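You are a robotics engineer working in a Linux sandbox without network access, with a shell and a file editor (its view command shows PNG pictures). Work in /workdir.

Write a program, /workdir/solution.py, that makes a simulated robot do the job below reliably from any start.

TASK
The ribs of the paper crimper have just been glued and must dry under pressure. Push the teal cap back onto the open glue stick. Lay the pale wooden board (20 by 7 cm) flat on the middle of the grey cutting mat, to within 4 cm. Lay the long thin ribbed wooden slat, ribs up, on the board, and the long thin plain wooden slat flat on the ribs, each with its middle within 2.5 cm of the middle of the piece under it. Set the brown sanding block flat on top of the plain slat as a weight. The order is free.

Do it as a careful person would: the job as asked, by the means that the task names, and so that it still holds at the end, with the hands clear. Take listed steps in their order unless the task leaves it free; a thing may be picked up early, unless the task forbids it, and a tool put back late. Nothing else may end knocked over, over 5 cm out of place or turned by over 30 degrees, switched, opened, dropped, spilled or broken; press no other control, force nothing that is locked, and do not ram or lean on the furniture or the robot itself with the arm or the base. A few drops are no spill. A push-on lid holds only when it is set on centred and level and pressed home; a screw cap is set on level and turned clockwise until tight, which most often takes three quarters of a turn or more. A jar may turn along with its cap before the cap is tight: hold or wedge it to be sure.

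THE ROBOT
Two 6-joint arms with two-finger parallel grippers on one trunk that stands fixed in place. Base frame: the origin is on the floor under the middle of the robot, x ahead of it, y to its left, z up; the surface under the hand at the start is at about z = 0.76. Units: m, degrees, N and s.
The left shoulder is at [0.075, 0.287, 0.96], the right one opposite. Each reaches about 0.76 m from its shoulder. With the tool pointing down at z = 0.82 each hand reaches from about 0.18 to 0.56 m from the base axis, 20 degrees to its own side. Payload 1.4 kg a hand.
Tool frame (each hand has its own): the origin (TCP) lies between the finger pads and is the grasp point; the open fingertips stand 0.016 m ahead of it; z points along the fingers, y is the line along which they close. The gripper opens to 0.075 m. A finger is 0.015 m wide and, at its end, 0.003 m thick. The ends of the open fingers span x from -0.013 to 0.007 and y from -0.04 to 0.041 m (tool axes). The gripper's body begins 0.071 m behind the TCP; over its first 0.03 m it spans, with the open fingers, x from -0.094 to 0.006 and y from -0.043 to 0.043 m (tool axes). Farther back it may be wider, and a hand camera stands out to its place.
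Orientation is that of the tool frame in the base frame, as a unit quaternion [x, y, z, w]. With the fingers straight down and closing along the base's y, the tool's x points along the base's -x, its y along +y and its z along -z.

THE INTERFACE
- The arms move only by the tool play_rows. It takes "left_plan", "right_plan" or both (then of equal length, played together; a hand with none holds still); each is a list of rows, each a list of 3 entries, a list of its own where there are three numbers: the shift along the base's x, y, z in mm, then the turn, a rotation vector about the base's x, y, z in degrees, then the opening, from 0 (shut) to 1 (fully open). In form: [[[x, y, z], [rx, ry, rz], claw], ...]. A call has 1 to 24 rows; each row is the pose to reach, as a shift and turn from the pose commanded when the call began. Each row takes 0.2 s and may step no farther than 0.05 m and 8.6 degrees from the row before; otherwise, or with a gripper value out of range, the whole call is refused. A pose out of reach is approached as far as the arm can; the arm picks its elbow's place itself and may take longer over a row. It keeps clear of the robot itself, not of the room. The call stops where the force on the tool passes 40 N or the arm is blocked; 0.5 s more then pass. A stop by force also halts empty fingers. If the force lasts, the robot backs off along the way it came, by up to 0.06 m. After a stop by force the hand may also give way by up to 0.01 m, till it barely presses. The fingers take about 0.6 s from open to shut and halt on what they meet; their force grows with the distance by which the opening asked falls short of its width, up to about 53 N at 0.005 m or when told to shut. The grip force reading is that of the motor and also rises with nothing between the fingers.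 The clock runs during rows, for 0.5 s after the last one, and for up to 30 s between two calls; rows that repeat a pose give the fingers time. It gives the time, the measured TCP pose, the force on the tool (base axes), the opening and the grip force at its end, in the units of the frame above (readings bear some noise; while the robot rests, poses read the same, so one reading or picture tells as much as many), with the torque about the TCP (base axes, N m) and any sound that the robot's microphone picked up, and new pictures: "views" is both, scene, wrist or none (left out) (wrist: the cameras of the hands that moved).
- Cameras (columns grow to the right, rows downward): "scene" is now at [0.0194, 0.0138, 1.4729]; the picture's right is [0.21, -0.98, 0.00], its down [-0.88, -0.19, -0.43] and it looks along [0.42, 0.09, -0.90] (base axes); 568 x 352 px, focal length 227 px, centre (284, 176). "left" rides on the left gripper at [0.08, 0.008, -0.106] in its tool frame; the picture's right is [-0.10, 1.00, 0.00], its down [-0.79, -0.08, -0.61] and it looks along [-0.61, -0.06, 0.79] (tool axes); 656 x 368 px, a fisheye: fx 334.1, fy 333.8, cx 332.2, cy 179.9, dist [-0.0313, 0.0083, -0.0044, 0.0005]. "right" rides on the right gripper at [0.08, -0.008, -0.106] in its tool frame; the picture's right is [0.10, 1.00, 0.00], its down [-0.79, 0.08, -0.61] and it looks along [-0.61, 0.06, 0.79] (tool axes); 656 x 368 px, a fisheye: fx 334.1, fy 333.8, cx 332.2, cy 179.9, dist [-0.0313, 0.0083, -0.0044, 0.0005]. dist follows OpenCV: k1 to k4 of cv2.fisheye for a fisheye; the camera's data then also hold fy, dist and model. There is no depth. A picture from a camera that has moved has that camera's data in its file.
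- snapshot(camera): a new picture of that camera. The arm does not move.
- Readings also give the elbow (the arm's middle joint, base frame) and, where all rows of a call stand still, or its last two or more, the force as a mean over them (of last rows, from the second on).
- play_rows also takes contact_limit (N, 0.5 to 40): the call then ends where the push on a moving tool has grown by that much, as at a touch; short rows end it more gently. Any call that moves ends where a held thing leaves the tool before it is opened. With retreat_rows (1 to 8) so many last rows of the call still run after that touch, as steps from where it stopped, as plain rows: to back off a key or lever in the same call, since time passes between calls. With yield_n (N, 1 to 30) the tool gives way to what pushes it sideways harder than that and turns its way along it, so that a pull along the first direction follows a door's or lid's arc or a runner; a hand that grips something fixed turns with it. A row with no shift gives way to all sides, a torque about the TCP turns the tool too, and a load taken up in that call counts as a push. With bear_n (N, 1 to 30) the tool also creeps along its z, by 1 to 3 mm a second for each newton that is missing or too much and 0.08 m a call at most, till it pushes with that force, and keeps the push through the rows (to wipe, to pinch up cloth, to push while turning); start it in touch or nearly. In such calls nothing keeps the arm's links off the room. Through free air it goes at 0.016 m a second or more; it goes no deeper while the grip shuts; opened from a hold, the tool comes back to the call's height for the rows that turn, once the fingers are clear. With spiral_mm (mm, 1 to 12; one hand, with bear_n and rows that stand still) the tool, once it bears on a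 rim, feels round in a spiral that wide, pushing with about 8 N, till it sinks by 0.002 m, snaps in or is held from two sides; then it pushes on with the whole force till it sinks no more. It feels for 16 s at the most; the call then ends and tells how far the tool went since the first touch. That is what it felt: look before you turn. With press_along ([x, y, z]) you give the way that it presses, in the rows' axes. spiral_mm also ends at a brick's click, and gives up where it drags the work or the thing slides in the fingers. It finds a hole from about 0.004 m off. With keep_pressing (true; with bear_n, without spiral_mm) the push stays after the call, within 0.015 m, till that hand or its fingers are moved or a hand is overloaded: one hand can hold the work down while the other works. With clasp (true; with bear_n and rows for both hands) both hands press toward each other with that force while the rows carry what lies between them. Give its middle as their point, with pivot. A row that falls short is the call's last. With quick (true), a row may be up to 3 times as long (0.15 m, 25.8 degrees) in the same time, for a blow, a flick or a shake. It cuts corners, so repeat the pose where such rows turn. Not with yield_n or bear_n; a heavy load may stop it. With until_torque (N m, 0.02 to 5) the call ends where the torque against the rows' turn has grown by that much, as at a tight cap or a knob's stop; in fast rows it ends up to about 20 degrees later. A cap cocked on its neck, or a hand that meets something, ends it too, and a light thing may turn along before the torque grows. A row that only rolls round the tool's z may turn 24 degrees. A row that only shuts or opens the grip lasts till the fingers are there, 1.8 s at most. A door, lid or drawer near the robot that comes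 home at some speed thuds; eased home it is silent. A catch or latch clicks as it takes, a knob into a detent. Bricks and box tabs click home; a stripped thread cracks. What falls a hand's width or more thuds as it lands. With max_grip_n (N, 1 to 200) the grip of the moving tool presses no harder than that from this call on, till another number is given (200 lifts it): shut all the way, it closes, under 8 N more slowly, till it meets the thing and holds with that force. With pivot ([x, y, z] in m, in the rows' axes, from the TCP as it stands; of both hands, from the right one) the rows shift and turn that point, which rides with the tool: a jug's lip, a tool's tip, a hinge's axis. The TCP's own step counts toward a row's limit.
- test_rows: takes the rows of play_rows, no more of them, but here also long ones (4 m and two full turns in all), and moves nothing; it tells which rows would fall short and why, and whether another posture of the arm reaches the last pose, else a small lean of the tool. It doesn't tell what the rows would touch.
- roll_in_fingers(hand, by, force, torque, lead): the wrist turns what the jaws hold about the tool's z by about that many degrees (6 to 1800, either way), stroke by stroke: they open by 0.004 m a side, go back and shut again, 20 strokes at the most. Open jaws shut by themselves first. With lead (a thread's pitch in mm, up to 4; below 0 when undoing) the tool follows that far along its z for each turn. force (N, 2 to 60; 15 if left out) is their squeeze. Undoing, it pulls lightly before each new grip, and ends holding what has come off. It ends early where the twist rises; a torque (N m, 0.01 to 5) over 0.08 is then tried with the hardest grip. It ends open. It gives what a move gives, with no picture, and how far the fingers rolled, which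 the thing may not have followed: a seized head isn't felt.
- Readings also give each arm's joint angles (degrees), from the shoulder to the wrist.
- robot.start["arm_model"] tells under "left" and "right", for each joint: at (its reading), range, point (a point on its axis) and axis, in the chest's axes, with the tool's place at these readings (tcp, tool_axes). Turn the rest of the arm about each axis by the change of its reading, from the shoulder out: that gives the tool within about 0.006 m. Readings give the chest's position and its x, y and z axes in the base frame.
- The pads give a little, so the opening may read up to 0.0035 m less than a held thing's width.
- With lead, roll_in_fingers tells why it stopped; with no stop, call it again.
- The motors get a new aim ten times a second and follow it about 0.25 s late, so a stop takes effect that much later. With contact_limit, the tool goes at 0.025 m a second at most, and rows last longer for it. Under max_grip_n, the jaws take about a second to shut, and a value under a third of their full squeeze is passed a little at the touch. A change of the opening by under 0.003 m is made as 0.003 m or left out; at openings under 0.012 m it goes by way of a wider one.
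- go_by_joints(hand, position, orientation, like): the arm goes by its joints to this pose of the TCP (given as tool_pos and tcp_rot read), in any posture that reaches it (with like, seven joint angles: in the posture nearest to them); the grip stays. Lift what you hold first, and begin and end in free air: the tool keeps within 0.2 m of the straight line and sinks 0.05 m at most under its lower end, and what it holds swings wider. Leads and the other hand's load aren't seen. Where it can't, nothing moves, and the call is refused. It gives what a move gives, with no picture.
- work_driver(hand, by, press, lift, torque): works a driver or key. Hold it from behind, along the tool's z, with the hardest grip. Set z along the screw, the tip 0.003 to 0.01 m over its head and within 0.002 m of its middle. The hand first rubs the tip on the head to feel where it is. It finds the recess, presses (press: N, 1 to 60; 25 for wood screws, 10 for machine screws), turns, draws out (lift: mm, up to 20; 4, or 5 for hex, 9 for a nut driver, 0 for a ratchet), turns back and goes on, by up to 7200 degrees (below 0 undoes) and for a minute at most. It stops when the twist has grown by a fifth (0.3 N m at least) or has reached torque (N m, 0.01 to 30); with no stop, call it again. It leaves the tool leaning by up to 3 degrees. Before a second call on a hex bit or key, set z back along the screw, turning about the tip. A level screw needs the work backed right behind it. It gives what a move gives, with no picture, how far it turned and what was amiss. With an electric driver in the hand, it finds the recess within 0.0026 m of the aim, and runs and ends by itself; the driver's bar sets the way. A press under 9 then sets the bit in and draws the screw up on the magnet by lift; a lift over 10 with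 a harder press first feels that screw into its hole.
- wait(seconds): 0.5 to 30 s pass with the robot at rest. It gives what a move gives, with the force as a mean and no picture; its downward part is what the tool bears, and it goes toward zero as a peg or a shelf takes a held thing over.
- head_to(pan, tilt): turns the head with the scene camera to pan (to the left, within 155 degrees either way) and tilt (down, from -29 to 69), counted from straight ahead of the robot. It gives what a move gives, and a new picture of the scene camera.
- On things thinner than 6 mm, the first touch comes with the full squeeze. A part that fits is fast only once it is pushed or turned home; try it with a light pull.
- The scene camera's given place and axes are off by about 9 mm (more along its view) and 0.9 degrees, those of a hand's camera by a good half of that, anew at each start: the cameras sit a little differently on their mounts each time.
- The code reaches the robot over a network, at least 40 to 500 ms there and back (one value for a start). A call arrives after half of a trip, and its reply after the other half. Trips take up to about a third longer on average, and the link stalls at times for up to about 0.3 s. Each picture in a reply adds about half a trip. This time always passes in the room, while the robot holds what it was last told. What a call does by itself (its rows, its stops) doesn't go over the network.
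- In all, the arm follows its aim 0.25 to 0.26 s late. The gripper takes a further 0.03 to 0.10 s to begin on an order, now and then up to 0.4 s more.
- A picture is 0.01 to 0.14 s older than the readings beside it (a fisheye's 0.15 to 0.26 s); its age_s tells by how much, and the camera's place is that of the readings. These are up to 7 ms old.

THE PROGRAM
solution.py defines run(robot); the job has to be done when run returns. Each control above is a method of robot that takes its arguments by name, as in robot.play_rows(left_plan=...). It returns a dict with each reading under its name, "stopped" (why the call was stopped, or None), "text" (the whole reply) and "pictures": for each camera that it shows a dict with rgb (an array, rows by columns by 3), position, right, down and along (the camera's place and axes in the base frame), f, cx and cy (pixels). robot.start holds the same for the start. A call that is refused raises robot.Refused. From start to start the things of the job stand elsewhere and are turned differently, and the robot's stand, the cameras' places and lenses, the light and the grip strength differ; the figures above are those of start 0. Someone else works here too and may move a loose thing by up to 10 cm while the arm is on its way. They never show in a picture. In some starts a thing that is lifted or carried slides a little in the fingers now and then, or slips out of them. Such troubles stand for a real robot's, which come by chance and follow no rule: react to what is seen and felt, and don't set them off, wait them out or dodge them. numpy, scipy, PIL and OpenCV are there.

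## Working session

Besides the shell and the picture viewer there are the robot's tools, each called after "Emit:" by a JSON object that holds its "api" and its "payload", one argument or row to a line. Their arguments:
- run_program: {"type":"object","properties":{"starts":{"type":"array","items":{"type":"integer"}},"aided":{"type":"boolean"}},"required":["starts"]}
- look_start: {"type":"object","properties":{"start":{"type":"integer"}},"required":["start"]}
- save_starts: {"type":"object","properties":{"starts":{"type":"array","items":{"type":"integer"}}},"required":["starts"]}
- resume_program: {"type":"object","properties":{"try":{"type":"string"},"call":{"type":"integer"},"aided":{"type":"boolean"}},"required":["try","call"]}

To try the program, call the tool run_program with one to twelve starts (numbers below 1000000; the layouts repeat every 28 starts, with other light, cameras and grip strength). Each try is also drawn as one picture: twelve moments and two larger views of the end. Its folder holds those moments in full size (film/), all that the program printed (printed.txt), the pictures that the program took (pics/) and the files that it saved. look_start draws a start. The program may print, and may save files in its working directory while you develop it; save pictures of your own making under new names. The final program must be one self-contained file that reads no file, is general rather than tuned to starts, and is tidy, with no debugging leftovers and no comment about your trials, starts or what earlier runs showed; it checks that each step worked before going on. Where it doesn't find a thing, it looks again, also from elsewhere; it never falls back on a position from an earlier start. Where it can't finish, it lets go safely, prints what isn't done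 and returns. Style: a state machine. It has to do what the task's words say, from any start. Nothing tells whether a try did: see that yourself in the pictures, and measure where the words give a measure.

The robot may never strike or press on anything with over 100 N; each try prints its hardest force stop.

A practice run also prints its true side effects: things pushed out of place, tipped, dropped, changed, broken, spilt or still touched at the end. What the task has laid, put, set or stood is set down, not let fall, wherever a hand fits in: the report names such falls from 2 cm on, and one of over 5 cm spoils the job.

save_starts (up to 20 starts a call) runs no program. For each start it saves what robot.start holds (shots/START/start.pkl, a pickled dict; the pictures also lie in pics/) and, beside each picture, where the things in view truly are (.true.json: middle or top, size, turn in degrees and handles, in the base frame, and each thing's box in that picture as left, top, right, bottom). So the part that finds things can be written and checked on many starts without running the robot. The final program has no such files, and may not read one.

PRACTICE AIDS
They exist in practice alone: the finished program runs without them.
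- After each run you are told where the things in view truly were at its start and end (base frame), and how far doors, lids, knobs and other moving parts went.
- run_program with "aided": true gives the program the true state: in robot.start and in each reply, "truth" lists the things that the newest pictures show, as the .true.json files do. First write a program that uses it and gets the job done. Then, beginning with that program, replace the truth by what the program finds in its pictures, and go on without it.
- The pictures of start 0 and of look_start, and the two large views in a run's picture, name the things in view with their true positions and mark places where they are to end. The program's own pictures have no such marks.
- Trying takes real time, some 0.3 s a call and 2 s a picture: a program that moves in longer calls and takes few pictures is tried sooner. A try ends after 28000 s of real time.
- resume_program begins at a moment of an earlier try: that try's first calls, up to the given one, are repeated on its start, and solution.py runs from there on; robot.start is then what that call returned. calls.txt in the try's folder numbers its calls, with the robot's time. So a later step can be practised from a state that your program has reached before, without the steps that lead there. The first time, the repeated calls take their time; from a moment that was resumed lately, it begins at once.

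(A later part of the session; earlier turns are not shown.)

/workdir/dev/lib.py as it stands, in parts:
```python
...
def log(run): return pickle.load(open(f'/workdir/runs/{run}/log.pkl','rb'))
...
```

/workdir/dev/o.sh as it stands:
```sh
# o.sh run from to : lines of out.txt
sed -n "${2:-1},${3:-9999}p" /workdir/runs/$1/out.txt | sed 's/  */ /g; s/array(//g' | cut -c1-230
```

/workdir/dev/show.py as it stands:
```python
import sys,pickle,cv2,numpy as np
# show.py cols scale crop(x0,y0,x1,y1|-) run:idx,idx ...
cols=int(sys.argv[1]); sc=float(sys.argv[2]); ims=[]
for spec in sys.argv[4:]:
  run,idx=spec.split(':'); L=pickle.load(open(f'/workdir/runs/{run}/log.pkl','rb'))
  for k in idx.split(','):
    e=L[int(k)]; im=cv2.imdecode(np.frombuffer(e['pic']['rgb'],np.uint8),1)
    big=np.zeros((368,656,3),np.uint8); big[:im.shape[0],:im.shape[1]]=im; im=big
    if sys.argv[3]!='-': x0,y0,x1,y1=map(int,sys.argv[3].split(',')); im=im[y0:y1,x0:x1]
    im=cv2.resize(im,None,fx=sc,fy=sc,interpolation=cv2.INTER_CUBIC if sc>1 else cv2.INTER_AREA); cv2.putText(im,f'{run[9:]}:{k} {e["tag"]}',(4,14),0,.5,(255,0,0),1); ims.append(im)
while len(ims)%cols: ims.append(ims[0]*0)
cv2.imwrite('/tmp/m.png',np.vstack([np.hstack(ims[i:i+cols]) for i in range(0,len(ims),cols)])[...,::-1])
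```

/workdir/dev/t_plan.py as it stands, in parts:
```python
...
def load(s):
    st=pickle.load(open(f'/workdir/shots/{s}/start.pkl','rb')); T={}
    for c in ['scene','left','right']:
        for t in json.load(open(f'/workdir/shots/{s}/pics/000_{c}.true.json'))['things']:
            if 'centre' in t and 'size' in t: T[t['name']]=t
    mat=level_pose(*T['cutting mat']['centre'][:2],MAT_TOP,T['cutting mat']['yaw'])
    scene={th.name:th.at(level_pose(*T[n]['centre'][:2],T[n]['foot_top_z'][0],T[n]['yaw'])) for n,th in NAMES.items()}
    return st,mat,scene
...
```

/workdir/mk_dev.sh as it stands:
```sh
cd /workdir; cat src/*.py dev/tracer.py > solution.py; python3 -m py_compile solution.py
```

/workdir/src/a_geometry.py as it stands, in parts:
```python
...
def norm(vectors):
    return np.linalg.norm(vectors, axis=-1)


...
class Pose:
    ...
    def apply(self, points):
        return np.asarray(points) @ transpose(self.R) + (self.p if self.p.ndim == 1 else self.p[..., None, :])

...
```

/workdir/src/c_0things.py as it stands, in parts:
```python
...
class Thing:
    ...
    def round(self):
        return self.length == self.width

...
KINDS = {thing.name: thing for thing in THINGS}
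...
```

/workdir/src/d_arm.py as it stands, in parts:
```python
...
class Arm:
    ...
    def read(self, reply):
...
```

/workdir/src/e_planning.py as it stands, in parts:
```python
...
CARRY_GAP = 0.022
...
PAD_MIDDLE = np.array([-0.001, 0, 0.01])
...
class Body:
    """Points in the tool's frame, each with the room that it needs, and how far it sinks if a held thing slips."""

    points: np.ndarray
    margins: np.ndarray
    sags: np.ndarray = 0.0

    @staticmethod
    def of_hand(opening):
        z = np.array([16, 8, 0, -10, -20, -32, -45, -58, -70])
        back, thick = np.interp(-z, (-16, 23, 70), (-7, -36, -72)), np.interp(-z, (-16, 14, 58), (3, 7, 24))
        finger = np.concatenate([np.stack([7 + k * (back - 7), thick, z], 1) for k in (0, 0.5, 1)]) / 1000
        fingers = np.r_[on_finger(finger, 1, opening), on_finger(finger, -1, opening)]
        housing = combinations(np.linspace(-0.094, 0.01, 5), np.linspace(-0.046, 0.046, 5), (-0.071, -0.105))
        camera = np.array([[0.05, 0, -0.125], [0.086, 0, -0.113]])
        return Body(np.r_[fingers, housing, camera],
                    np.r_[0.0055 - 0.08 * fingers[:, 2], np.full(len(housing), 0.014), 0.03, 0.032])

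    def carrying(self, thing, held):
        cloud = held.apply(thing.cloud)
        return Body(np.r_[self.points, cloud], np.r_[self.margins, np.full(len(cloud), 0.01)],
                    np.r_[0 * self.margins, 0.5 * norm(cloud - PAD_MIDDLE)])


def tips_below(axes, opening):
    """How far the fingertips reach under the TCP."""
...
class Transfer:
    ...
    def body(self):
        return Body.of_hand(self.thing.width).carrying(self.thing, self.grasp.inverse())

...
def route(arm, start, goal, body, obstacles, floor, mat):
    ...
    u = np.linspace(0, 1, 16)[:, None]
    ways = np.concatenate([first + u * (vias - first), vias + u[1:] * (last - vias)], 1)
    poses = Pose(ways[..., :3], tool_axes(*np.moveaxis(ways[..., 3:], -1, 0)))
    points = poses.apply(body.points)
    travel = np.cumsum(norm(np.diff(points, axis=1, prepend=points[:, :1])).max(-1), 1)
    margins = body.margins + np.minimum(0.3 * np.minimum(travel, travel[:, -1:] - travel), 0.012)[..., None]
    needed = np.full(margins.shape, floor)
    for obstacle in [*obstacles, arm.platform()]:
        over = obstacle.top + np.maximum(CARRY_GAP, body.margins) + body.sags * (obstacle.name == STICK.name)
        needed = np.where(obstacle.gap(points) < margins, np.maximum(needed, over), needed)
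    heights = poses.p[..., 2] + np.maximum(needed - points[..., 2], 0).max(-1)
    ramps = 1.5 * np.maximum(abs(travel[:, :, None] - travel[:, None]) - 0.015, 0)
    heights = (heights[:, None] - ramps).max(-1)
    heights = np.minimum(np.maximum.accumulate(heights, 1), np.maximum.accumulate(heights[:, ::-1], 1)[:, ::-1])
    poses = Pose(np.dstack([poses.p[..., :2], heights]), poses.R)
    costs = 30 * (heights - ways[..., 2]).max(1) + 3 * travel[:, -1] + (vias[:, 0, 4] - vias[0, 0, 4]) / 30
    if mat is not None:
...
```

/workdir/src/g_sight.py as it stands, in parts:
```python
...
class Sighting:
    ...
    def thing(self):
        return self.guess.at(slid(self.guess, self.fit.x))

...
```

```bash
cd /workdir && python3 dev/show.py 2 1 - 032_start122:59,60,61,62 && python3 - <<'E'
import pickle,numpy as np
np.set_printoptions(precision=3,suppress=True,linewidth=200)
L=pickle.load(open('runs/032_start122/log.pkl','rb'))
for k in range(58,65):
    e=L[k]; print(k,e['call'],e['tool'][0],e['joints'].round(0),e['held'][1] if e['held'] else None,[(n[:6],t['centre'],t['yaw'],t.get('tilt')) for n,t in e['T'].items() if n[:5] in('three','spare','sandi')])
E
sed -n 250,272p runs/032_start122/calls.txt | tr '\n' ';'
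```

```text
58 248 [0.58  0.191 0.826] [11. 56. 58. 48. 92. 10.] None [('three-', [0.48, 0.041, 0.776], 110.0, 0), ('spare ', [0.481, 0.042, 0.78], -70.0, 0), ('sandin', [0.573, 0.193, 0.777], 180.0, 0)]
59 254 [0.574 0.192 0.791] [12. 58. 62. 43. 92. 10.] [-0.004  0.     0.021] [('three-', [0.48, 0.041, 0.776], 110.0, 0), ('spare ', [0.481, 0.042, 0.78], -70.0, 0), ('sandin', [0.569, 0.194, 0.784], -180.0, 1)]
60 257 [0.548 0.133 0.819] [ 18.  54.  62.  48.  80. -26.] [-0.005  0.     0.022] [('three-', [0.48, 0.041, 0.776], 110.0, 0), ('spare ', [0.481, 0.042, 0.78], -70.0, 0), ('sandin', [0.542, 0.132, 0.813], 136.0, 1)]
61 260 [0.488 0.046 0.823] [ 29.  49.  71.  46.  75. -40.] [-0.006  0.     0.022] [('three-', [0.455, 0.031, 0.777], 91.0, 2), ('spare ', [0.432, 0.032, 0.773], -91.0, 9), ('sandin', [0.479, 0.044, 0.796], 111.0, 7)]
62 263 [0.487 0.047 0.829] [ 27.  44.  80.  37.  70. -41.] [-0.008  0.001  0.041] [('three-', [0.455, 0.031, 0.776], 91.0, 0), ('spare ', [0.436, 0.033, 0.773], -89.0, 10), ('sandin', [0.478, 0.042, 0.803], 110.0, 3)]
63 271 [0.491 0.046 0.856] [ 27.  42.  76.  42.  70. -41.] None [('three-', [0.456, 0.031, 0.776], 90.0, 0), ('spare ', [0.436, 0.034, 0.773], -90.0, 10), ('sandin', [0.483, 0.04, 0.792], 110.0, 4)]
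64 274 [0.482 0.074 0.902] [ 30.  58.  36.  84.  85. -41.] None [('three-', [0.456, 0.031, 0.776], 90.0, 0), ('spare ', [0.436, 0.034, 0.773], -90.0, 10), ('sandin', [0.483, 0.04, 0.792], 110.0, 4)]
250 555.4 s play_rows;251 557.0 s play_rows;252 558.4 s play_rows;253 559.5 s wait;254 559.5 s snapshot;255 567.2 s play_rows;256 568.3 s wait;257 568.4 s snapshot;258 573.2 s play_rows;259 574.3 s wait;260 574.5 s snapshot;261 577.8 s play_rows;262 578.9 s wait;263 579.0 s snapshot;264 582.6 s play_rows;265 583.8 s play_rows;266 585.0 s play_rows;267 586.4 s play_rows;268 588.0 s play_rows;269 590.2 s play_rows;270 591.2 s wait;271 591.3 s snapshot;272 597.7 s play_rows;
```

View /tmp/m.png

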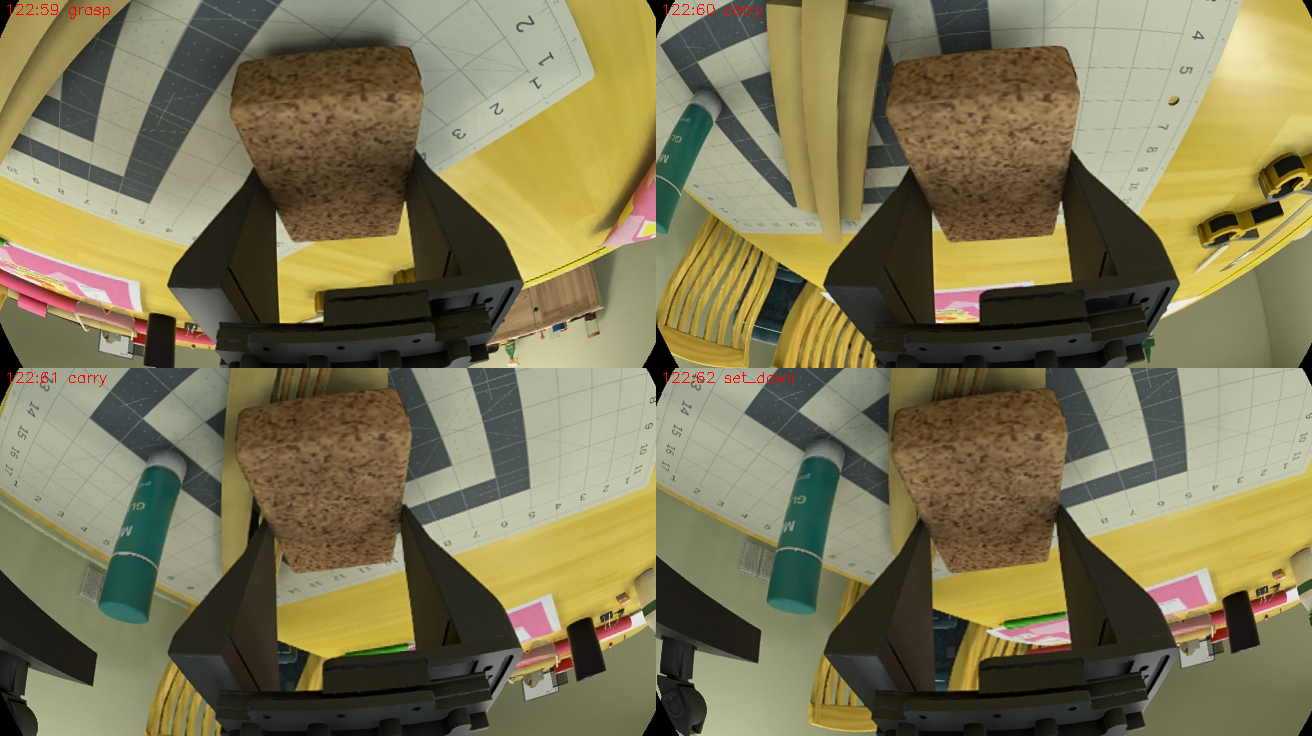

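```bash
cd /workdir && cat > dev/t_slips.py <<'E'
import pickle,glob,sys,numpy as np
sys.path.insert(0,'/workdir')
src=''.join(open(f).read() for f in sorted(glob.glob('/workdir/src/*.py'))); exec(src)
N={'board':'scrap board','ribbed slat':'three-rib crimper slat','plain slat':'spare slat','sanding block':'sanding block','cap':'glue stick cap','glue stick':'glue stick'}
from collections import Counter
C=Counter();runs=0
for f in sorted(glob.glob('/workdir/runs/0[23]*/log.pkl')):
    L=pickle.load(open(f,'rb')); prev=None;k0=0; runs+=1
    for k,e in enumerate(L):
        if not e.get('held'):
            prev=None; continue
        n=e['held'][0]; t=e['T'].get(N[n])
        if t is None or 'cutting mat' not in e['T']: continue
        dz=t['centre'][2]-e['tool'][0][2]; tilt=t.get('tilt',0)
        if prev is None: C[n]+=1;k0=k
        elif abs(dz-prev[0])>.005 or abs(tilt-prev[1])>3: print(f.split('/')[-2],k,'leg',k-k0,n,e['tag'],'dz %.0f'%((dz-prev[0])*1e3),'tilt',prev[1],tilt,'bottom %.0f'%((t['centre'][2]-KINDS[n].height/2-.762)*1e3),'op %.0f'%(e['opening']*1e3))
        prev=dz,tilt
print(runs,C)
E
python3 dev/t_slips.py; grep -h 'not held' runs/0[23]*/printed.txt | sort | uniq -c
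```

```text
020_start34 6 leg 1 cap carry dz 1 tilt 1 9 bottom 73 op 25
020_start34 7 leg 2 cap carry dz 0 tilt 9 1 bottom 123 op 25
020_start34 8 leg 3 cap press_cap dz 1 tilt 1 15 bottom 112 op 25
020_start38 8 leg 3 cap press_cap dz 2 tilt 0 16 bottom 110 op 25
020_start38 23 leg 1 ribbed slat carry dz 5 tilt 0 4 bottom 26 op 18
020_start38 24 leg 2 ribbed slat carry dz 9 tilt 4 11 bottom 48 op 18
020_start38 25 leg 3 ribbed slat carry dz -13 tilt 11 1 bottom 35 op 18
020_start38 33 leg 2 plain slat carry dz 1 tilt 2 6 bottom 44 op 18
020_start38 34 leg 3 plain slat carry dz 1 tilt 6 10 bottom 53 op 18
020_start38 35 leg 4 plain slat carry dz -1 tilt 10 2 bottom 45 op 18
020_start39 6 leg 1 cap carry dz 1 tilt 1 7 bottom 49 op 25
020_start39 8 leg 3 cap carry dz -1 tilt 7 1 bottom 124 op 25
020_start39 9 leg 4 cap press_cap dz 1 tilt 1 15 bottom 111 op 25
020_start39 16 leg 1 board carry dz 1 tilt 1 11 bottom 40 op 59
020_start39 17 leg 2 board carry dz -1 tilt 11 1 bottom 19 op 59
020_start41 8 leg 3 cap press_cap dz 3 tilt 0 15 bottom 108 op 25
020_start41 40 leg 1 plain slat carry dz -26 tilt 0 25 bottom 91 op 18
020_start41 45 leg 1 plain slat carry dz -24 tilt 0 23 bottom 86 op 18
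020_start41 53 leg 1 plain slat carry dz -7 tilt 0 21 bottom 109 op 18
020_start41 58 leg 6 plain slat set_down dz 3 tilt 17 7 bottom 31 op 18
020_start41 93 leg 1 plain slat carry dz -7 tilt 1 20 bottom 103 op 18
020_start41 98 leg 6 plain slat set_down dz 3 tilt 17 7 bottom 28 op 18
020_start42 8 leg 3 cap press_cap dz 2 tilt 0 15 bottom 111 op 25
020_start42 23 leg 1 ribbed slat carry dz 7 tilt 1 3 bottom 23 op 18
020_start42 24 leg 2 ribbed slat carry dz 11 tilt 3 8 bottom 38 op 18
020_start42 25 leg 3 ribbed slat carry dz -16 tilt 8 0 bottom 37 op 18
020_start42 32 leg 1 plain slat carry dz 2 tilt 0 6 bottom 47 op 18
020_start42 33 leg 2 plain slat carry dz 3 tilt 6 11 bottom 50 op 18
020_start42 34 leg 3 plain slat carry dz -5 tilt 11 0 bottom 41 op 18
020_start43 9 leg 4 cap press_cap dz 1 tilt 0 15 bottom 110 op 25
020_start43 35 leg 1 plain slat carry dz 10 tilt 0 10 bottom 50 op 18
020_start43 37 leg 3 plain slat carry dz -4 tilt 9 5 bottom 127 op 18
020_start43 38 leg 4 plain slat carry dz -4 tilt 5 1 bottom 41 op 18
020_start44 8 leg 3 cap press_cap dz 2 tilt 0 15 bottom 109 op 25
020_start44 40 leg 2 plain slat carry dz 0 tilt 3 7 bottom 127 op 18
020_start44 42 leg 4 plain slat carry dz 1 tilt 6 1 bottom 46 op 18
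020_start45 6 leg 1 cap carry dz 2 tilt 1 12 bottom 68 op 25
020_start45 7 leg 2 cap carry dz -1 tilt 12 5 bottom 86 op 25
020_start45 8 leg 3 cap carry dz -1 tilt 5 1 bottom 123 op 25
020_start45 9 leg 4 cap press_cap dz 1 tilt 1 15 bottom 111 op 25
020_start46 8 leg 3 cap press_cap dz 1 tilt 0 15 bottom 112 op 25
020_start46 51 leg 1 plain slat carry dz 3 tilt 1 5 bottom 41 op 18
020_start46 52 leg 2 plain slat carry dz 3 tilt 5 12 bottom 54 op 18
020_start46 53 leg 3 plain slat carry dz -3 tilt 12 1 bottom 42 op 18
020_start46 60 leg 1 sanding block carry dz -14 tilt 2 2 bottom 17 op 61
020_start47 8 leg 3 cap press_cap dz 1 tilt 0 15 bottom 110 op 25
020_start47 15 leg 1 glue stick carry dz -10 tilt 1 2 bottom 6 op 25
020_start47 41 leg 2 plain slat carry dz -1 tilt 3 8 bottom 132 op 18
020_start47 43 leg 4 plain slat carry dz 2 tilt 10 1 bottom 47 op 18
020_start47 57 leg 1 sanding block carry dz 2 tilt 1 5 bottom 28 op 61
020_start47 58 leg 2 sanding block carry dz 1 tilt 5 11 bottom 52 op 61
020_start47 59 leg 3 sanding block carry dz -2 tilt 11 1 bottom 43 op 61
020_start48 8 leg 3 cap press_cap dz 2 tilt 0 15 bottom 110 op 25
020_start48 33 leg 1 plain slat carry dz 2 tilt 0 5 bottom 38 op 18
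020_start48 34 leg 2 plain slat carry dz 3 tilt 5 12 bottom 55 op 18
020_start48 35 leg 3 plain slat carry dz -5 tilt 12 0 bottom 41 op 18
020_start49 9 leg 4 cap press_cap dz 2 tilt 0 15 bottom 113 op 25
020_start49 43 leg 2 plain slat carry dz 3 tilt 2 6 bottom 96 op 18
020_start49 44 leg 3 plain slat carry dz 6 tilt 6 11 bottom 134 op 18
020_start49 45 leg 4 plain slat carry dz -10 tilt 11 1 bottom 44 op 18
021_start41 8 leg 3 cap press_cap dz 2 tilt 0 15 bottom 109 op 25
021_start50 8 leg 3 cap press_cap dz 3 tilt 1 14 bottom 108 op 25
021_start51 13 leg 4 cap press_cap dz 1 tilt 0 15 bottom 110 op 25
021_start52 8 leg 3 cap press_cap dz 2 tilt 0 15 bottom 109 op 25
021_start52 49 leg 2 sanding block carry dz -6 tilt 0 1 bottom 35 op 62
021_start53 8 leg 3 cap press_cap dz 2 tilt 1 15 bottom 109 op 25
021_start53 32 leg 1 ribbed slat carry dz -4 tilt 1 5 bottom 13 op 18
021_start54 9 leg 4 cap press_cap dz 1 tilt 1 15 bottom 113 op 25
021_start54 33 leg 2 plain slat carry dz 1 tilt 2 7 bottom 37 op 18
021_start54 34 leg 3 plain slat carry dz 1 tilt 7 12 bottom 46 op 18
021_start54 36 leg 5 plain slat carry dz -3 tilt 10 3 bottom 45 op 18
021_start55 9 leg 3 cap press_cap dz 2 tilt 0 15 bottom 110 op 25
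021_start61 10 leg 4 cap press_cap dz 3 tilt 0 15 bottom 111 op 25
021_start65 9 leg 4 cap press_cap dz 0 tilt 0 15 bottom 110 op 25
021_start69 8 leg 3 cap press_cap dz 1 tilt 0 15 bottom 108 op 25
021_start69 59 leg 1 sanding block carry dz -7 tilt 1 1 bottom 25 op 61
022_start55 9 leg 4 cap press_cap dz 1 tilt 0 15 bottom 109 op 25
022_start56 8 leg 3 cap press_cap dz 1 tilt 0 15 bottom 110 op 25
022_start57 9 leg 4 cap press_cap dz 0 tilt 0 15 bottom 111 op 25
022_start58 10 leg 4 cap press_cap dz 1 tilt 0 15 bottom 111 op 25
022_start59 9 leg 4 cap press_cap dz 3 tilt 0 15 bottom 113 op 25
022_start59 34 leg 1 plain slat carry dz 1 tilt 0 5 bottom 33 op 18
022_start59 35 leg 2 plain slat carry dz 2 tilt 5 10 bottom 53 op 18
022_start59 37 leg 4 plain slat carry dz -3 tilt 7 0 bottom 40 op 18
022_start59 52 leg 2 sanding block carry dz 1 tilt 3 9 bottom 69 op 61
022_start59 54 leg 4 sanding block carry dz -0 tilt 8 1 bottom 34 op 61
022_start60 9 leg 4 cap press_cap dz 2 tilt 0 15 bottom 113 op 25
022_start62 18 leg 4 cap press_cap dz 0 tilt 2 17 bottom 110 op 24
022_start62 46 leg 3 plain slat carry dz -1 tilt 4 9 bottom 72 op 18
022_start62 47 leg 4 plain slat carry dz 0 tilt 9 4 bottom 56 op 18
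022_start62 62 leg 1 sanding block carry dz -6 tilt 1 0 bottom 31 op 61
022_start63 8 leg 3 cap press_cap dz 1 tilt 0 15 bottom 110 op 25
022_start64 8 leg 3 cap press_cap dz 2 tilt 0 15 bottom 111 op 25
022_start66 8 leg 3 cap press_cap dz 1 tilt 0 15 bottom 109 op 25
022_start67 8 leg 3 cap press_cap dz 1 tilt 1 15 bottom 110 op 25
022_start68 9 leg 4 cap press_cap dz 2 tilt 0 15 bottom 114 op 25
022_start68 16 leg 1 sanding block carry dz -18 tilt 1 1 bottom 7 op 61
023_start63 8 leg 3 cap press_cap dz 1 tilt 1 15 bottom 110 op 25
023_start64 8 leg 3 cap press_cap dz 1 tilt 0 15 bottom 110 op 25
023_start64 23 leg 1 sanding block carry dz -16 tilt 1 0 bottom 3 op 61
023_start70 8 leg 3 cap press_cap dz 1 tilt 0 15 bottom 108 op 25
023_start71 9 leg 4 cap press_cap dz 2 tilt 1 15 bottom 112 op 25
023_start72 12 leg 3 cap press_cap dz 2 tilt 1 15 bottom 108 op 25
023_start73 8 leg 3 cap press_cap dz 1 tilt 4 11 bottom 112 op 25
023_start74 8 leg 3 cap press_cap dz 1 tilt 0 15 bottom 111 op 25
023_start75 9 leg 4 cap press_cap dz 2 tilt 0 16 bottom 111 op 25
023_start75 45 leg 2 sanding block carry dz -2 tilt 4 11 bottom 58 op 61
023_start75 46 leg 3 sanding block carry dz 2 tilt 11 1 bottom 37 op 61
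023_start78 8 leg 3 cap press_cap dz 3 tilt 0 15 bottom 109 op 25
023_start79 10 leg 3 cap press_cap dz 1 tilt 1 15 bottom 111 op 25
023_start80 8 leg 3 cap press_cap dz 2 tilt 0 15 bottom 109 op 25
023_start82 15 leg 4 cap press_cap dz 3 tilt 1 16 bottom 114 op 25
023_start82 39 leg 2 plain slat carry dz 0 tilt 4 9 bottom 43 op 18
023_start82 41 leg 4 plain slat carry dz -2 tilt 10 0 bottom 43 op 18
026_start63 8 leg 3 cap press_cap dz 1 tilt 0 15 bottom 110 op 25
026_start70 8 leg 3 cap press_cap dz 2 tilt 0 15 bottom 109 op 25
026_start76 8 leg 3 cap press_cap dz 2 tilt 0 15 bottom 110 op 25
026_start77 9 leg 4 cap press_cap dz 3 tilt 0 15 bottom 110 op 25
026_start81 8 leg 3 cap press_cap dz 2 tilt 1 16 bottom 109 op 25
026_start83 9 leg 4 cap press_cap dz 2 tilt 1 15 bottom 110 op 25
026_start83 16 leg 1 sanding block carry dz -7 tilt 1 1 bottom 18 op 61
026_start84 12 leg 3 cap press_cap dz 2 tilt 0 15 bottom 110 op 25
026_start84 19 leg 1 sanding block carry dz -7 tilt 1 1 bottom 14 op 61
026_start85 9 leg 4 cap press_cap dz 2 tilt 0 15 bottom 111 op 25
026_start86 11 leg 4 cap press_cap dz 2 tilt 0 15 bottom 109 op 25
026_start87 9 leg 4 cap press_cap dz 2 tilt 0 15 bottom 111 op 25
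026_start87 34 leg 1 plain slat carry dz 1 tilt 0 5 bottom 33 op 18
026_start87 35 leg 2 plain slat carry dz 1 tilt 5 11 bottom 52 op 18
026_start87 37 leg 4 plain slat carry dz -3 tilt 8 0 bottom 41 op 18
026_start87 52 leg 2 sanding block carry dz 1 tilt 3 8 bottom 70 op 61
026_start87 54 leg 4 sanding block carry dz -1 tilt 8 0 bottom 35 op 61
026_start88 9 leg 4 cap press_cap dz 2 tilt 0 15 bottom 111 op 25
026_start89 8 leg 3 cap press_cap dz 1 tilt 0 15 bottom 110 op 25
026_start89 23 leg 1 ribbed slat carry dz -4 tilt 1 6 bottom 14 op 18
026_start89 26 leg 4 ribbed slat carry dz 4 tilt 4 0 bottom 33 op 18
027_start100 12 leg 3 cap press_cap dz 2 tilt 0 15 bottom 108 op 25
027_start100 19 leg 1 glue stick carry dz -19 tilt 1 0 bottom -1 op 25
027_start101 8 leg 3 cap press_cap dz 1 tilt 0 15 bottom 112 op 25
027_start90 14 leg 4 cap press_cap dz 1 tilt 1 15 bottom 110 op 25
027_start91 12 leg 3 cap press_cap dz 1 tilt 0 15 bottom 110 op 25
027_start92 8 leg 3 cap press_cap dz 2 tilt 1 15 bottom 109 op 25
027_start93 11 leg 4 cap press_cap dz 1 tilt 0 15 bottom 110 op 25
027_start93 30 leg 4 ribbed slat carry dz -6 tilt 1 4 bottom 25 op 18
027_start93 31 leg 5 ribbed slat set_down dz 6 tilt 4 1 bottom 19 op 18
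027_start94 8 leg 3 cap press_cap dz 2 tilt 0 16 bottom 109 op 25
027_start94 43 leg 2 sanding block carry dz -5 tilt 0 1 bottom 31 op 61
027_start95 8 leg 3 cap press_cap dz 2 tilt 0 15 bottom 110 op 25
027_start95 16 leg 1 board carry dz -5 tilt 1 0 bottom 17 op 59
027_start95 24 leg 1 ribbed slat carry dz -9 tilt 1 5 bottom 19 op 18
027_start95 27 leg 4 ribbed slat carry dz 6 tilt 4 1 bottom 32 op 18
027_start96 9 leg 4 cap press_cap dz 1 tilt 0 16 bottom 112 op 25
027_start97 8 leg 3 cap press_cap dz 2 tilt 0 15 bottom 109 op 25
027_start97 54 leg 3 sanding block carry dz -12 tilt 1 3 bottom 28 op 61
027_start98 11 leg 4 cap press_cap dz 2 tilt 0 15 bottom 112 op 25
027_start99 9 leg 4 cap press_cap dz 2 tilt 0 15 bottom 111 op 25
027_start99 18 leg 3 board set_down dz 1 tilt 4 0 bottom 1 op 59
028_start102 8 leg 3 cap press_cap dz 1 tilt 0 16 bottom 111 op 25
028_start102 53 leg 1 sanding block carry dz -15 tilt 1 1 bottom 18 op 61
028_start103 9 leg 4 cap press_cap dz 1 tilt 0 16 bottom 111 op 25
028_start104 8 leg 3 cap press_cap dz 3 tilt 0 15 bottom 110 op 25
028_start105 9 leg 4 cap press_cap dz 2 tilt 0 16 bottom 113 op 25
028_start106 8 leg 3 cap press_cap dz 2 tilt 0 15 bottom 108 op 25
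028_start107 13 leg 4 cap press_cap dz 0 tilt 1 14 bottom 108 op 24
028_start108 12 leg 3 cap press_cap dz 2 tilt 1 15 bottom 108 op 25
028_start109 8 leg 3 cap press_cap dz 1 tilt 0 15 bottom 108 op 25
028_start110 9 leg 4 cap press_cap dz 2 tilt 0 15 bottom 111 op 25
028_start111 8 leg 3 cap press_cap dz 2 tilt 1 15 bottom 109 op 25
028_start112 14 leg 3 cap press_cap dz 2 tilt 0 15 bottom 109 op 25
028_start113 13 leg 4 cap press_cap dz 1 tilt 0 15 bottom 110 op 25
032_start108 12 leg 3 cap press_cap dz 2 tilt 1 15 bottom 108 op 25
032_start114 13 leg 4 cap press_cap dz 2 tilt 0 15 bottom 111 op 25
032_start115 10 leg 4 cap press_cap dz 2 tilt 0 15 bottom 112 op 25
032_start115 35 leg 1 plain slat carry dz 1 tilt 0 4 bottom 35 op 18
032_start115 36 leg 2 plain slat carry dz 1 tilt 4 8 bottom 44 op 18
032_start115 38 leg 4 plain slat carry dz -2 tilt 11 5 bottom 50 op 18
032_start115 39 leg 5 plain slat carry dz -1 tilt 5 1 bottom 43 op 18
032_start115 54 leg 2 sanding block carry dz 1 tilt 3 8 bottom 70 op 61
032_start115 56 leg 4 sanding block carry dz -1 tilt 8 1 bottom 35 op 61
032_start116 9 leg 4 cap press_cap dz 2 tilt 0 15 bottom 112 op 25
032_start117 10 leg 4 cap press_cap dz 2 tilt 0 15 bottom 110 op 25
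032_start118 13 leg 4 cap press_cap dz 1 tilt 0 15 bottom 109 op 25
032_start119 12 leg 3 cap press_cap dz -0 tilt 0 15 bottom 109 op 25
032_start120 8 leg 3 cap press_cap dz 2 tilt 1 15 bottom 109 op 25
032_start121 13 leg 4 cap press_cap dz 1 tilt 0 15 bottom 110 op 25
032_start121 48 leg 2 sanding block carry dz -25 tilt 1 1 bottom 2 op 61
032_start122 8 leg 3 cap press_cap dz 2 tilt 0 16 bottom 110 op 25
032_start122 23 leg 1 ribbed slat carry dz -7 tilt 1 7 bottom 16 op 18
032_start122 61 leg 2 sanding block carry dz -20 tilt 1 7 bottom 19 op 61
032_start122 62 leg 3 sanding block set_down dz 1 tilt 7 3 bottom 26 op 61
032_start123 8 leg 3 cap press_cap dz 2 tilt 0 15 bottom 110 op 24
032_start124 8 leg 3 cap carry dz 2 tilt 0 4 bottom 126 op 25
032_start124 9 leg 4 cap press_cap dz 1 tilt 4 12 bottom 113 op 25
94 Counter({'sanding block': 126, 'board': 102, 'ribbed slat': 101, 'plain slat': 98, 'cap': 95, 'glue stick': 14})
      2 GRASP: the plain slat is not held: the fingers are 0 mm apart
      1 GRASP: the ribbed slat is not held: the fingers are 0 mm apart
      1 GRASP: the sanding block is not held: the fingers are 0 mm apart
```

```bash
cd /workdir && n=$(grep -n '^!!' runs/032_start120/out.txt | cut -d: -f1); sh dev/o.sh 032_start120 $((n-6)) $((n+7)); grep -B8 'tips 0.9' runs/032_*/out.txt | sed 's/  */ /g; s/runs.032_//; s/out.txt//' | cut -c1-170
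```

```text
 look 34 r relea 388/401 j0.9 *board[-0.3 0.1 0. 0.1 0. ] ~plain 10 
 placed (target-true) [-2. 0.5 0. 0. 0. ]
== ribbed slat right tilt 35 lean 0 off -51 cost 1.5 [ 0.672 -0.191 0.76 ] -135 -> [0.497 0.023 0.774] -170 5s t=393 call 168
 look 35 r appro 335/336 j1.8 *ribbed[1. 0.9 0.5 0. 0. ] 
 look 36 r appro 165/166 j1.1 *ribbed[ 1. 1.1 0.5 -0. 0. ] 
 touch [ 1.1 0.4 -1. ] aim depth -11.4 F [ 2.6 -1.6 2.6]
!! grasp Trouble('the ribbed slat is not held: the fingers are 0 mm apart') call 179
 look 37 s surve ~ribbed96 
== ribbed slat right tilt 45 lean 0 off -126 cost 4.7 [ 0.761 -0.209 0.76 ] -137 -> [0.497 0.023 0.774] -170 9s t=439 call 186
 look 38 r appro 265/265 j1.3 *ribbed[-0.6 2.8 0.5 0.1 0. ] 
 look 39 r appro 131/133 j1.4 *ribbed[1.1 0.8 0.5 0.1 0. ] 
 touch [ 0.1 1.8 -0.6] aim depth -11.6 F [-1.3 0.5 2.3]
 look 40 r grasp 99/99 j0.3 *ribbed[2.6 1.9 0.9 0. 1. ] op18.2 
 look 41 r carry 144/150 j0.4 *ribbed[ 2.1 2.3 -0.6 0.4 2. ] op18.2 
start119/- look 24 r appro 255/257 j2.6 *ribbed[-1.3 0.2 0.5 -0.1 0. ] 
start119/- touch [2.2 0.3 0. ] aim depth -6.2 F [-7. 0.5 0.2]
start119/- look 25 r grasp 200/207 j1.3 *ribbed[-1.1 0.9 -0.2 0.2 1. ] op18.3 
start119/- look 26 r carry 213/214 j1.9 *ribbed[-2.1 0.5 -2.1 -0.1 2. ] op18.3 
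start119/- look 27 r carry 234/234 j1.3 *ribbed[-2.5 0.1 -1.1 0.4 1. ] op18.3 
start119/- look 28 r carry 269/269 j0.8 *ribbed[-2.3 -0. -0.6 0.1 1. ] op18.3 
start119/- look 29 r carry 375/376 j1.3 *ribbed[-1.3 -0.5 -0.3 -0.4 2. ] op18.3 
start119/- look 30 r set_d 365/366 j1.6 *ribbed[-1.1 -1. -0.6 0.1 1. ] op18.3 
start119/: touch [-0.2 -1.5 1.8] tips 0.9 F [-1.1 -3.2 -0.5]
```

```bash
cd /workdir && python3 - <<'E'
def sub(f,a,b):
    s=open(f).read(); assert s.count(a)==1,(f,a,s.count(a)); open(f,'w').write(s.replace(a,b))
f='src/e_planning.py'
sub(f,'''    """Points in the tool's frame, each with the room that it needs, and how far it sinks if a held thing slips."""

    points: np.ndarray
    margins: np.ndarray
    sags: np.ndarray = 0.0
''','''    """Points in the tool's frame, with the room that each needs and how far each sinks if a held thing swings."""

    points: np.ndarray
    margins: np.ndarray
    sags: np.ndarray = 0.0
    headroom: float = CARRY_GAP
''')
sub(f,'''    def carrying(self, thing, held):
        cloud = held.apply(thing.cloud)
        return Body(np.r_[self.points, cloud], np.r_[self.margins, np.full(len(cloud), 0.01)],
                    np.r_[0 * self.margins, 0.5 * norm(cloud - PAD_MIDDLE)])
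''','''    def carrying(self, thing, held):
        """A flat thing may slide down by its own height before it is lost."""
        cloud = held.apply(thing.cloud)
        return Body(np.r_[self.points, cloud], np.r_[self.margins, np.full(len(cloud), 0.01)],
                    np.r_[0 * self.margins, 0.5 * norm(cloud - PAD_MIDDLE)],
                    max(CARRY_GAP, 0 if thing.round else thing.height + 0.003))
''')
sub(f,'np.maximum(CARRY_GAP, body.margins) + body.sags','np.maximum(body.headroom, body.margins) + body.sags')
E
cat dev/plan_all.sh; sed -n 1,60p dev/t_plan.py
```

```text
cd /workdir; (OMP_NUM_THREADS=1 python3 dev/t_plan.py $(seq 0 2 27) > /tmp/p0.txt & OMP_NUM_THREADS=1 python3 dev/t_plan.py $(seq 1 2 27) > /tmp/p1.txt; wait); sort -n /tmp/p0.txt /tmp/p1.txt | sed 's/ l-\?0 / /g; s/cap:[^|]*| //; s/ribbed :/R:/g; s/plain s:/P:/g; s/sanding:/S:/g; s/board:/B:/g; s/ c[0-9.]*//g'
import sys,json,pickle,time,glob
exec(''.join(open(f).read() for f in sorted(glob.glob('/workdir/src/[a-f]_*.py'))))
np.set_printoptions(precision=3,suppress=True,linewidth=200)
NAMES={'scrap board':BOARD,'three-rib crimper slat':RIBBED,'spare slat':PLAIN,'sanding block':BLOCK,'glue stick':STICK,'glue stick cap':CAP}
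def load(s):
    st=pickle.load(open(f'/workdir/shots/{s}/start.pkl','rb')); T={}
    for c in ['scene','left','right']:
        for t in json.load(open(f'/workdir/shots/{s}/pics/000_{c}.true.json'))['things']:
            if 'centre' in t and 'size' in t: T[t['name']]=t
    mat=level_pose(*T['cutting mat']['centre'][:2],MAT_TOP,T['cutting mat']['yaw'])
    scene={th.name:th.at(level_pose(*T[n]['centre'][:2],T[n]['foot_top_z'][0],T[n]['yaw'])) for n,th in NAMES.items()}
    return st,mat,scene
def desc(t):
    a=tool_angles(t.grasp.R); off=t.grasp.p[0]*np.cos(np.radians(a[0]))
    return f'{t.thing.name[:7]}:{t.arm.name[0]} t{a[1]:.0f} l{a[2]:.0f} o{off*1e3:.0f} c{t.cost:.1f}'
def carry(t,scene,mat):
    r,c=whole_route(t,scene.values(),mat); d=drawing_out(t,scene.values())
    return (' d%s'%(d[:2]*1e3).round() if d.any() else '')+' h%.0f'%(((r@t.grasp.inverse()).p[:,2].max()-MAT_TOP)*1e3)
if __name__=='__main__':
  for s in map(int,sys.argv[1:] or range(28)):
    st,mat,scene=load(s); arms=[Arm(n,st) for n in('left','right')]; t0=time.time(); out=[]
    ts=capping_transfers(arms,scene['cap'],scene['glue stick'],list(scene.values())); t=easiest(ts,scene.values(),mat); out.append(desc(t) if t else 'CAPFAIL'); scene.pop('cap')
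    home=scene['glue stick'].pose.p
    board,stick=plan_layout(arms,mat,scene,0,home); out.append(f'[yaw {board.yaw:.0f} off {apart(board,mat)*1e3:.0f} {time.time()-t0:.0f}s]')
    def do(ts,tag=''):
        t=easiest(ts,scene.values(),mat)
        if not t: out.append('FAIL'+tag+str(len(ts))); return
        out.append(tag+desc(t)+carry(t,scene,mat)); scene[t.thing.name]=t.thing.at(t.target)
    if stick is not scene['glue stick']: do(Picks(arms,scene['glue stick'],scene.values()).to(stick.pose,scene.values()),'*')
    for th in STACK[:0:-1]:
        if lane(board).gap_to(scene[th.name])<0: do(parking_transfers(arms,mat,scene[th.name],list(scene.values()),board),'*park ')
    for placed in stack_on(board):
        ts=Picks(arms,scene[placed.name],scene.values()).to(placed.pose,scene.values())
        if not ts:
            do(parking_transfers(arms,mat,scene[placed.name],list(scene.values()),board),'*stage ')
            ts=Picks(arms,scene[placed.name],scene.values()).to(placed.pose,scene.values())
        do(ts)
    if norm(scene['glue stick'].pose.p-home)>.047:
        do(homing_transfers(arms,scene['glue stick'],home,list(scene.values())),'*home ')
        out.append('r%.0f gap%.0f'%(norm(scene['glue stick'].pose.p-home)*1e3,scene['glue stick'].gap_to(scene['sanding block'])*1e3))
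    print(s,' | '.join(out),f'{time.time()-t0:.0f}s',flush=True)
```

```bash
cd /workdir && sh dev/plan_all.sh | grep -o '^[0-9]*\|S:[^|]*\|FAIL[^|]*' | tr '\n' ' ' | sed 's/ t[0-9]* o-\?[0-9]*//g'; sh mk_dev.sh
```

```text
Still running in the background as job /tmp/bash_jobs.1000/2889ec362153 (pid 11427).
```

```bash
cat /tmp/bash_jobs.1000/2889ec362153/stdout /tmp/bash_jobs.1000/2889ec362153/stderr
```

```text
0 S:l h22  S:l h53 38s 1 S:l h53 36s 2 S:l h53 30s 3 S:l t14 l6 o-3 h22  S:l h80 58s 4 S:l h53 31s 5 S:l h53 33s 6 S:r h53 41s 7 S:l h53 39s 8 S:l h22  S:l h53  9 S:l h53 32s 10 S:l h53 32s 11 S:l h53 39s 12 S:r h22  S:l h53 53s 13 S:l h22  S:l h53 43s 14 S:l t14 l13 o-3 h22  S:l h53 44s 15 S:l h53 59s 16 S:l h22  S:r h58 78s 17 S:l h62 55s 18 S:l h22  S:l h53 32s 19 S:l h65 58s 20 S:l h53 22s 21 S:l t20 l-13 o-4 h83  S:r h53 62s 22 S:l h53 19s 23 S:l h53 21s 24 S:l h53 20s 25 S:l h53 25s 26 S:l h87 50s 27 S:l h22  S:l h53 39s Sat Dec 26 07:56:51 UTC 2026
```

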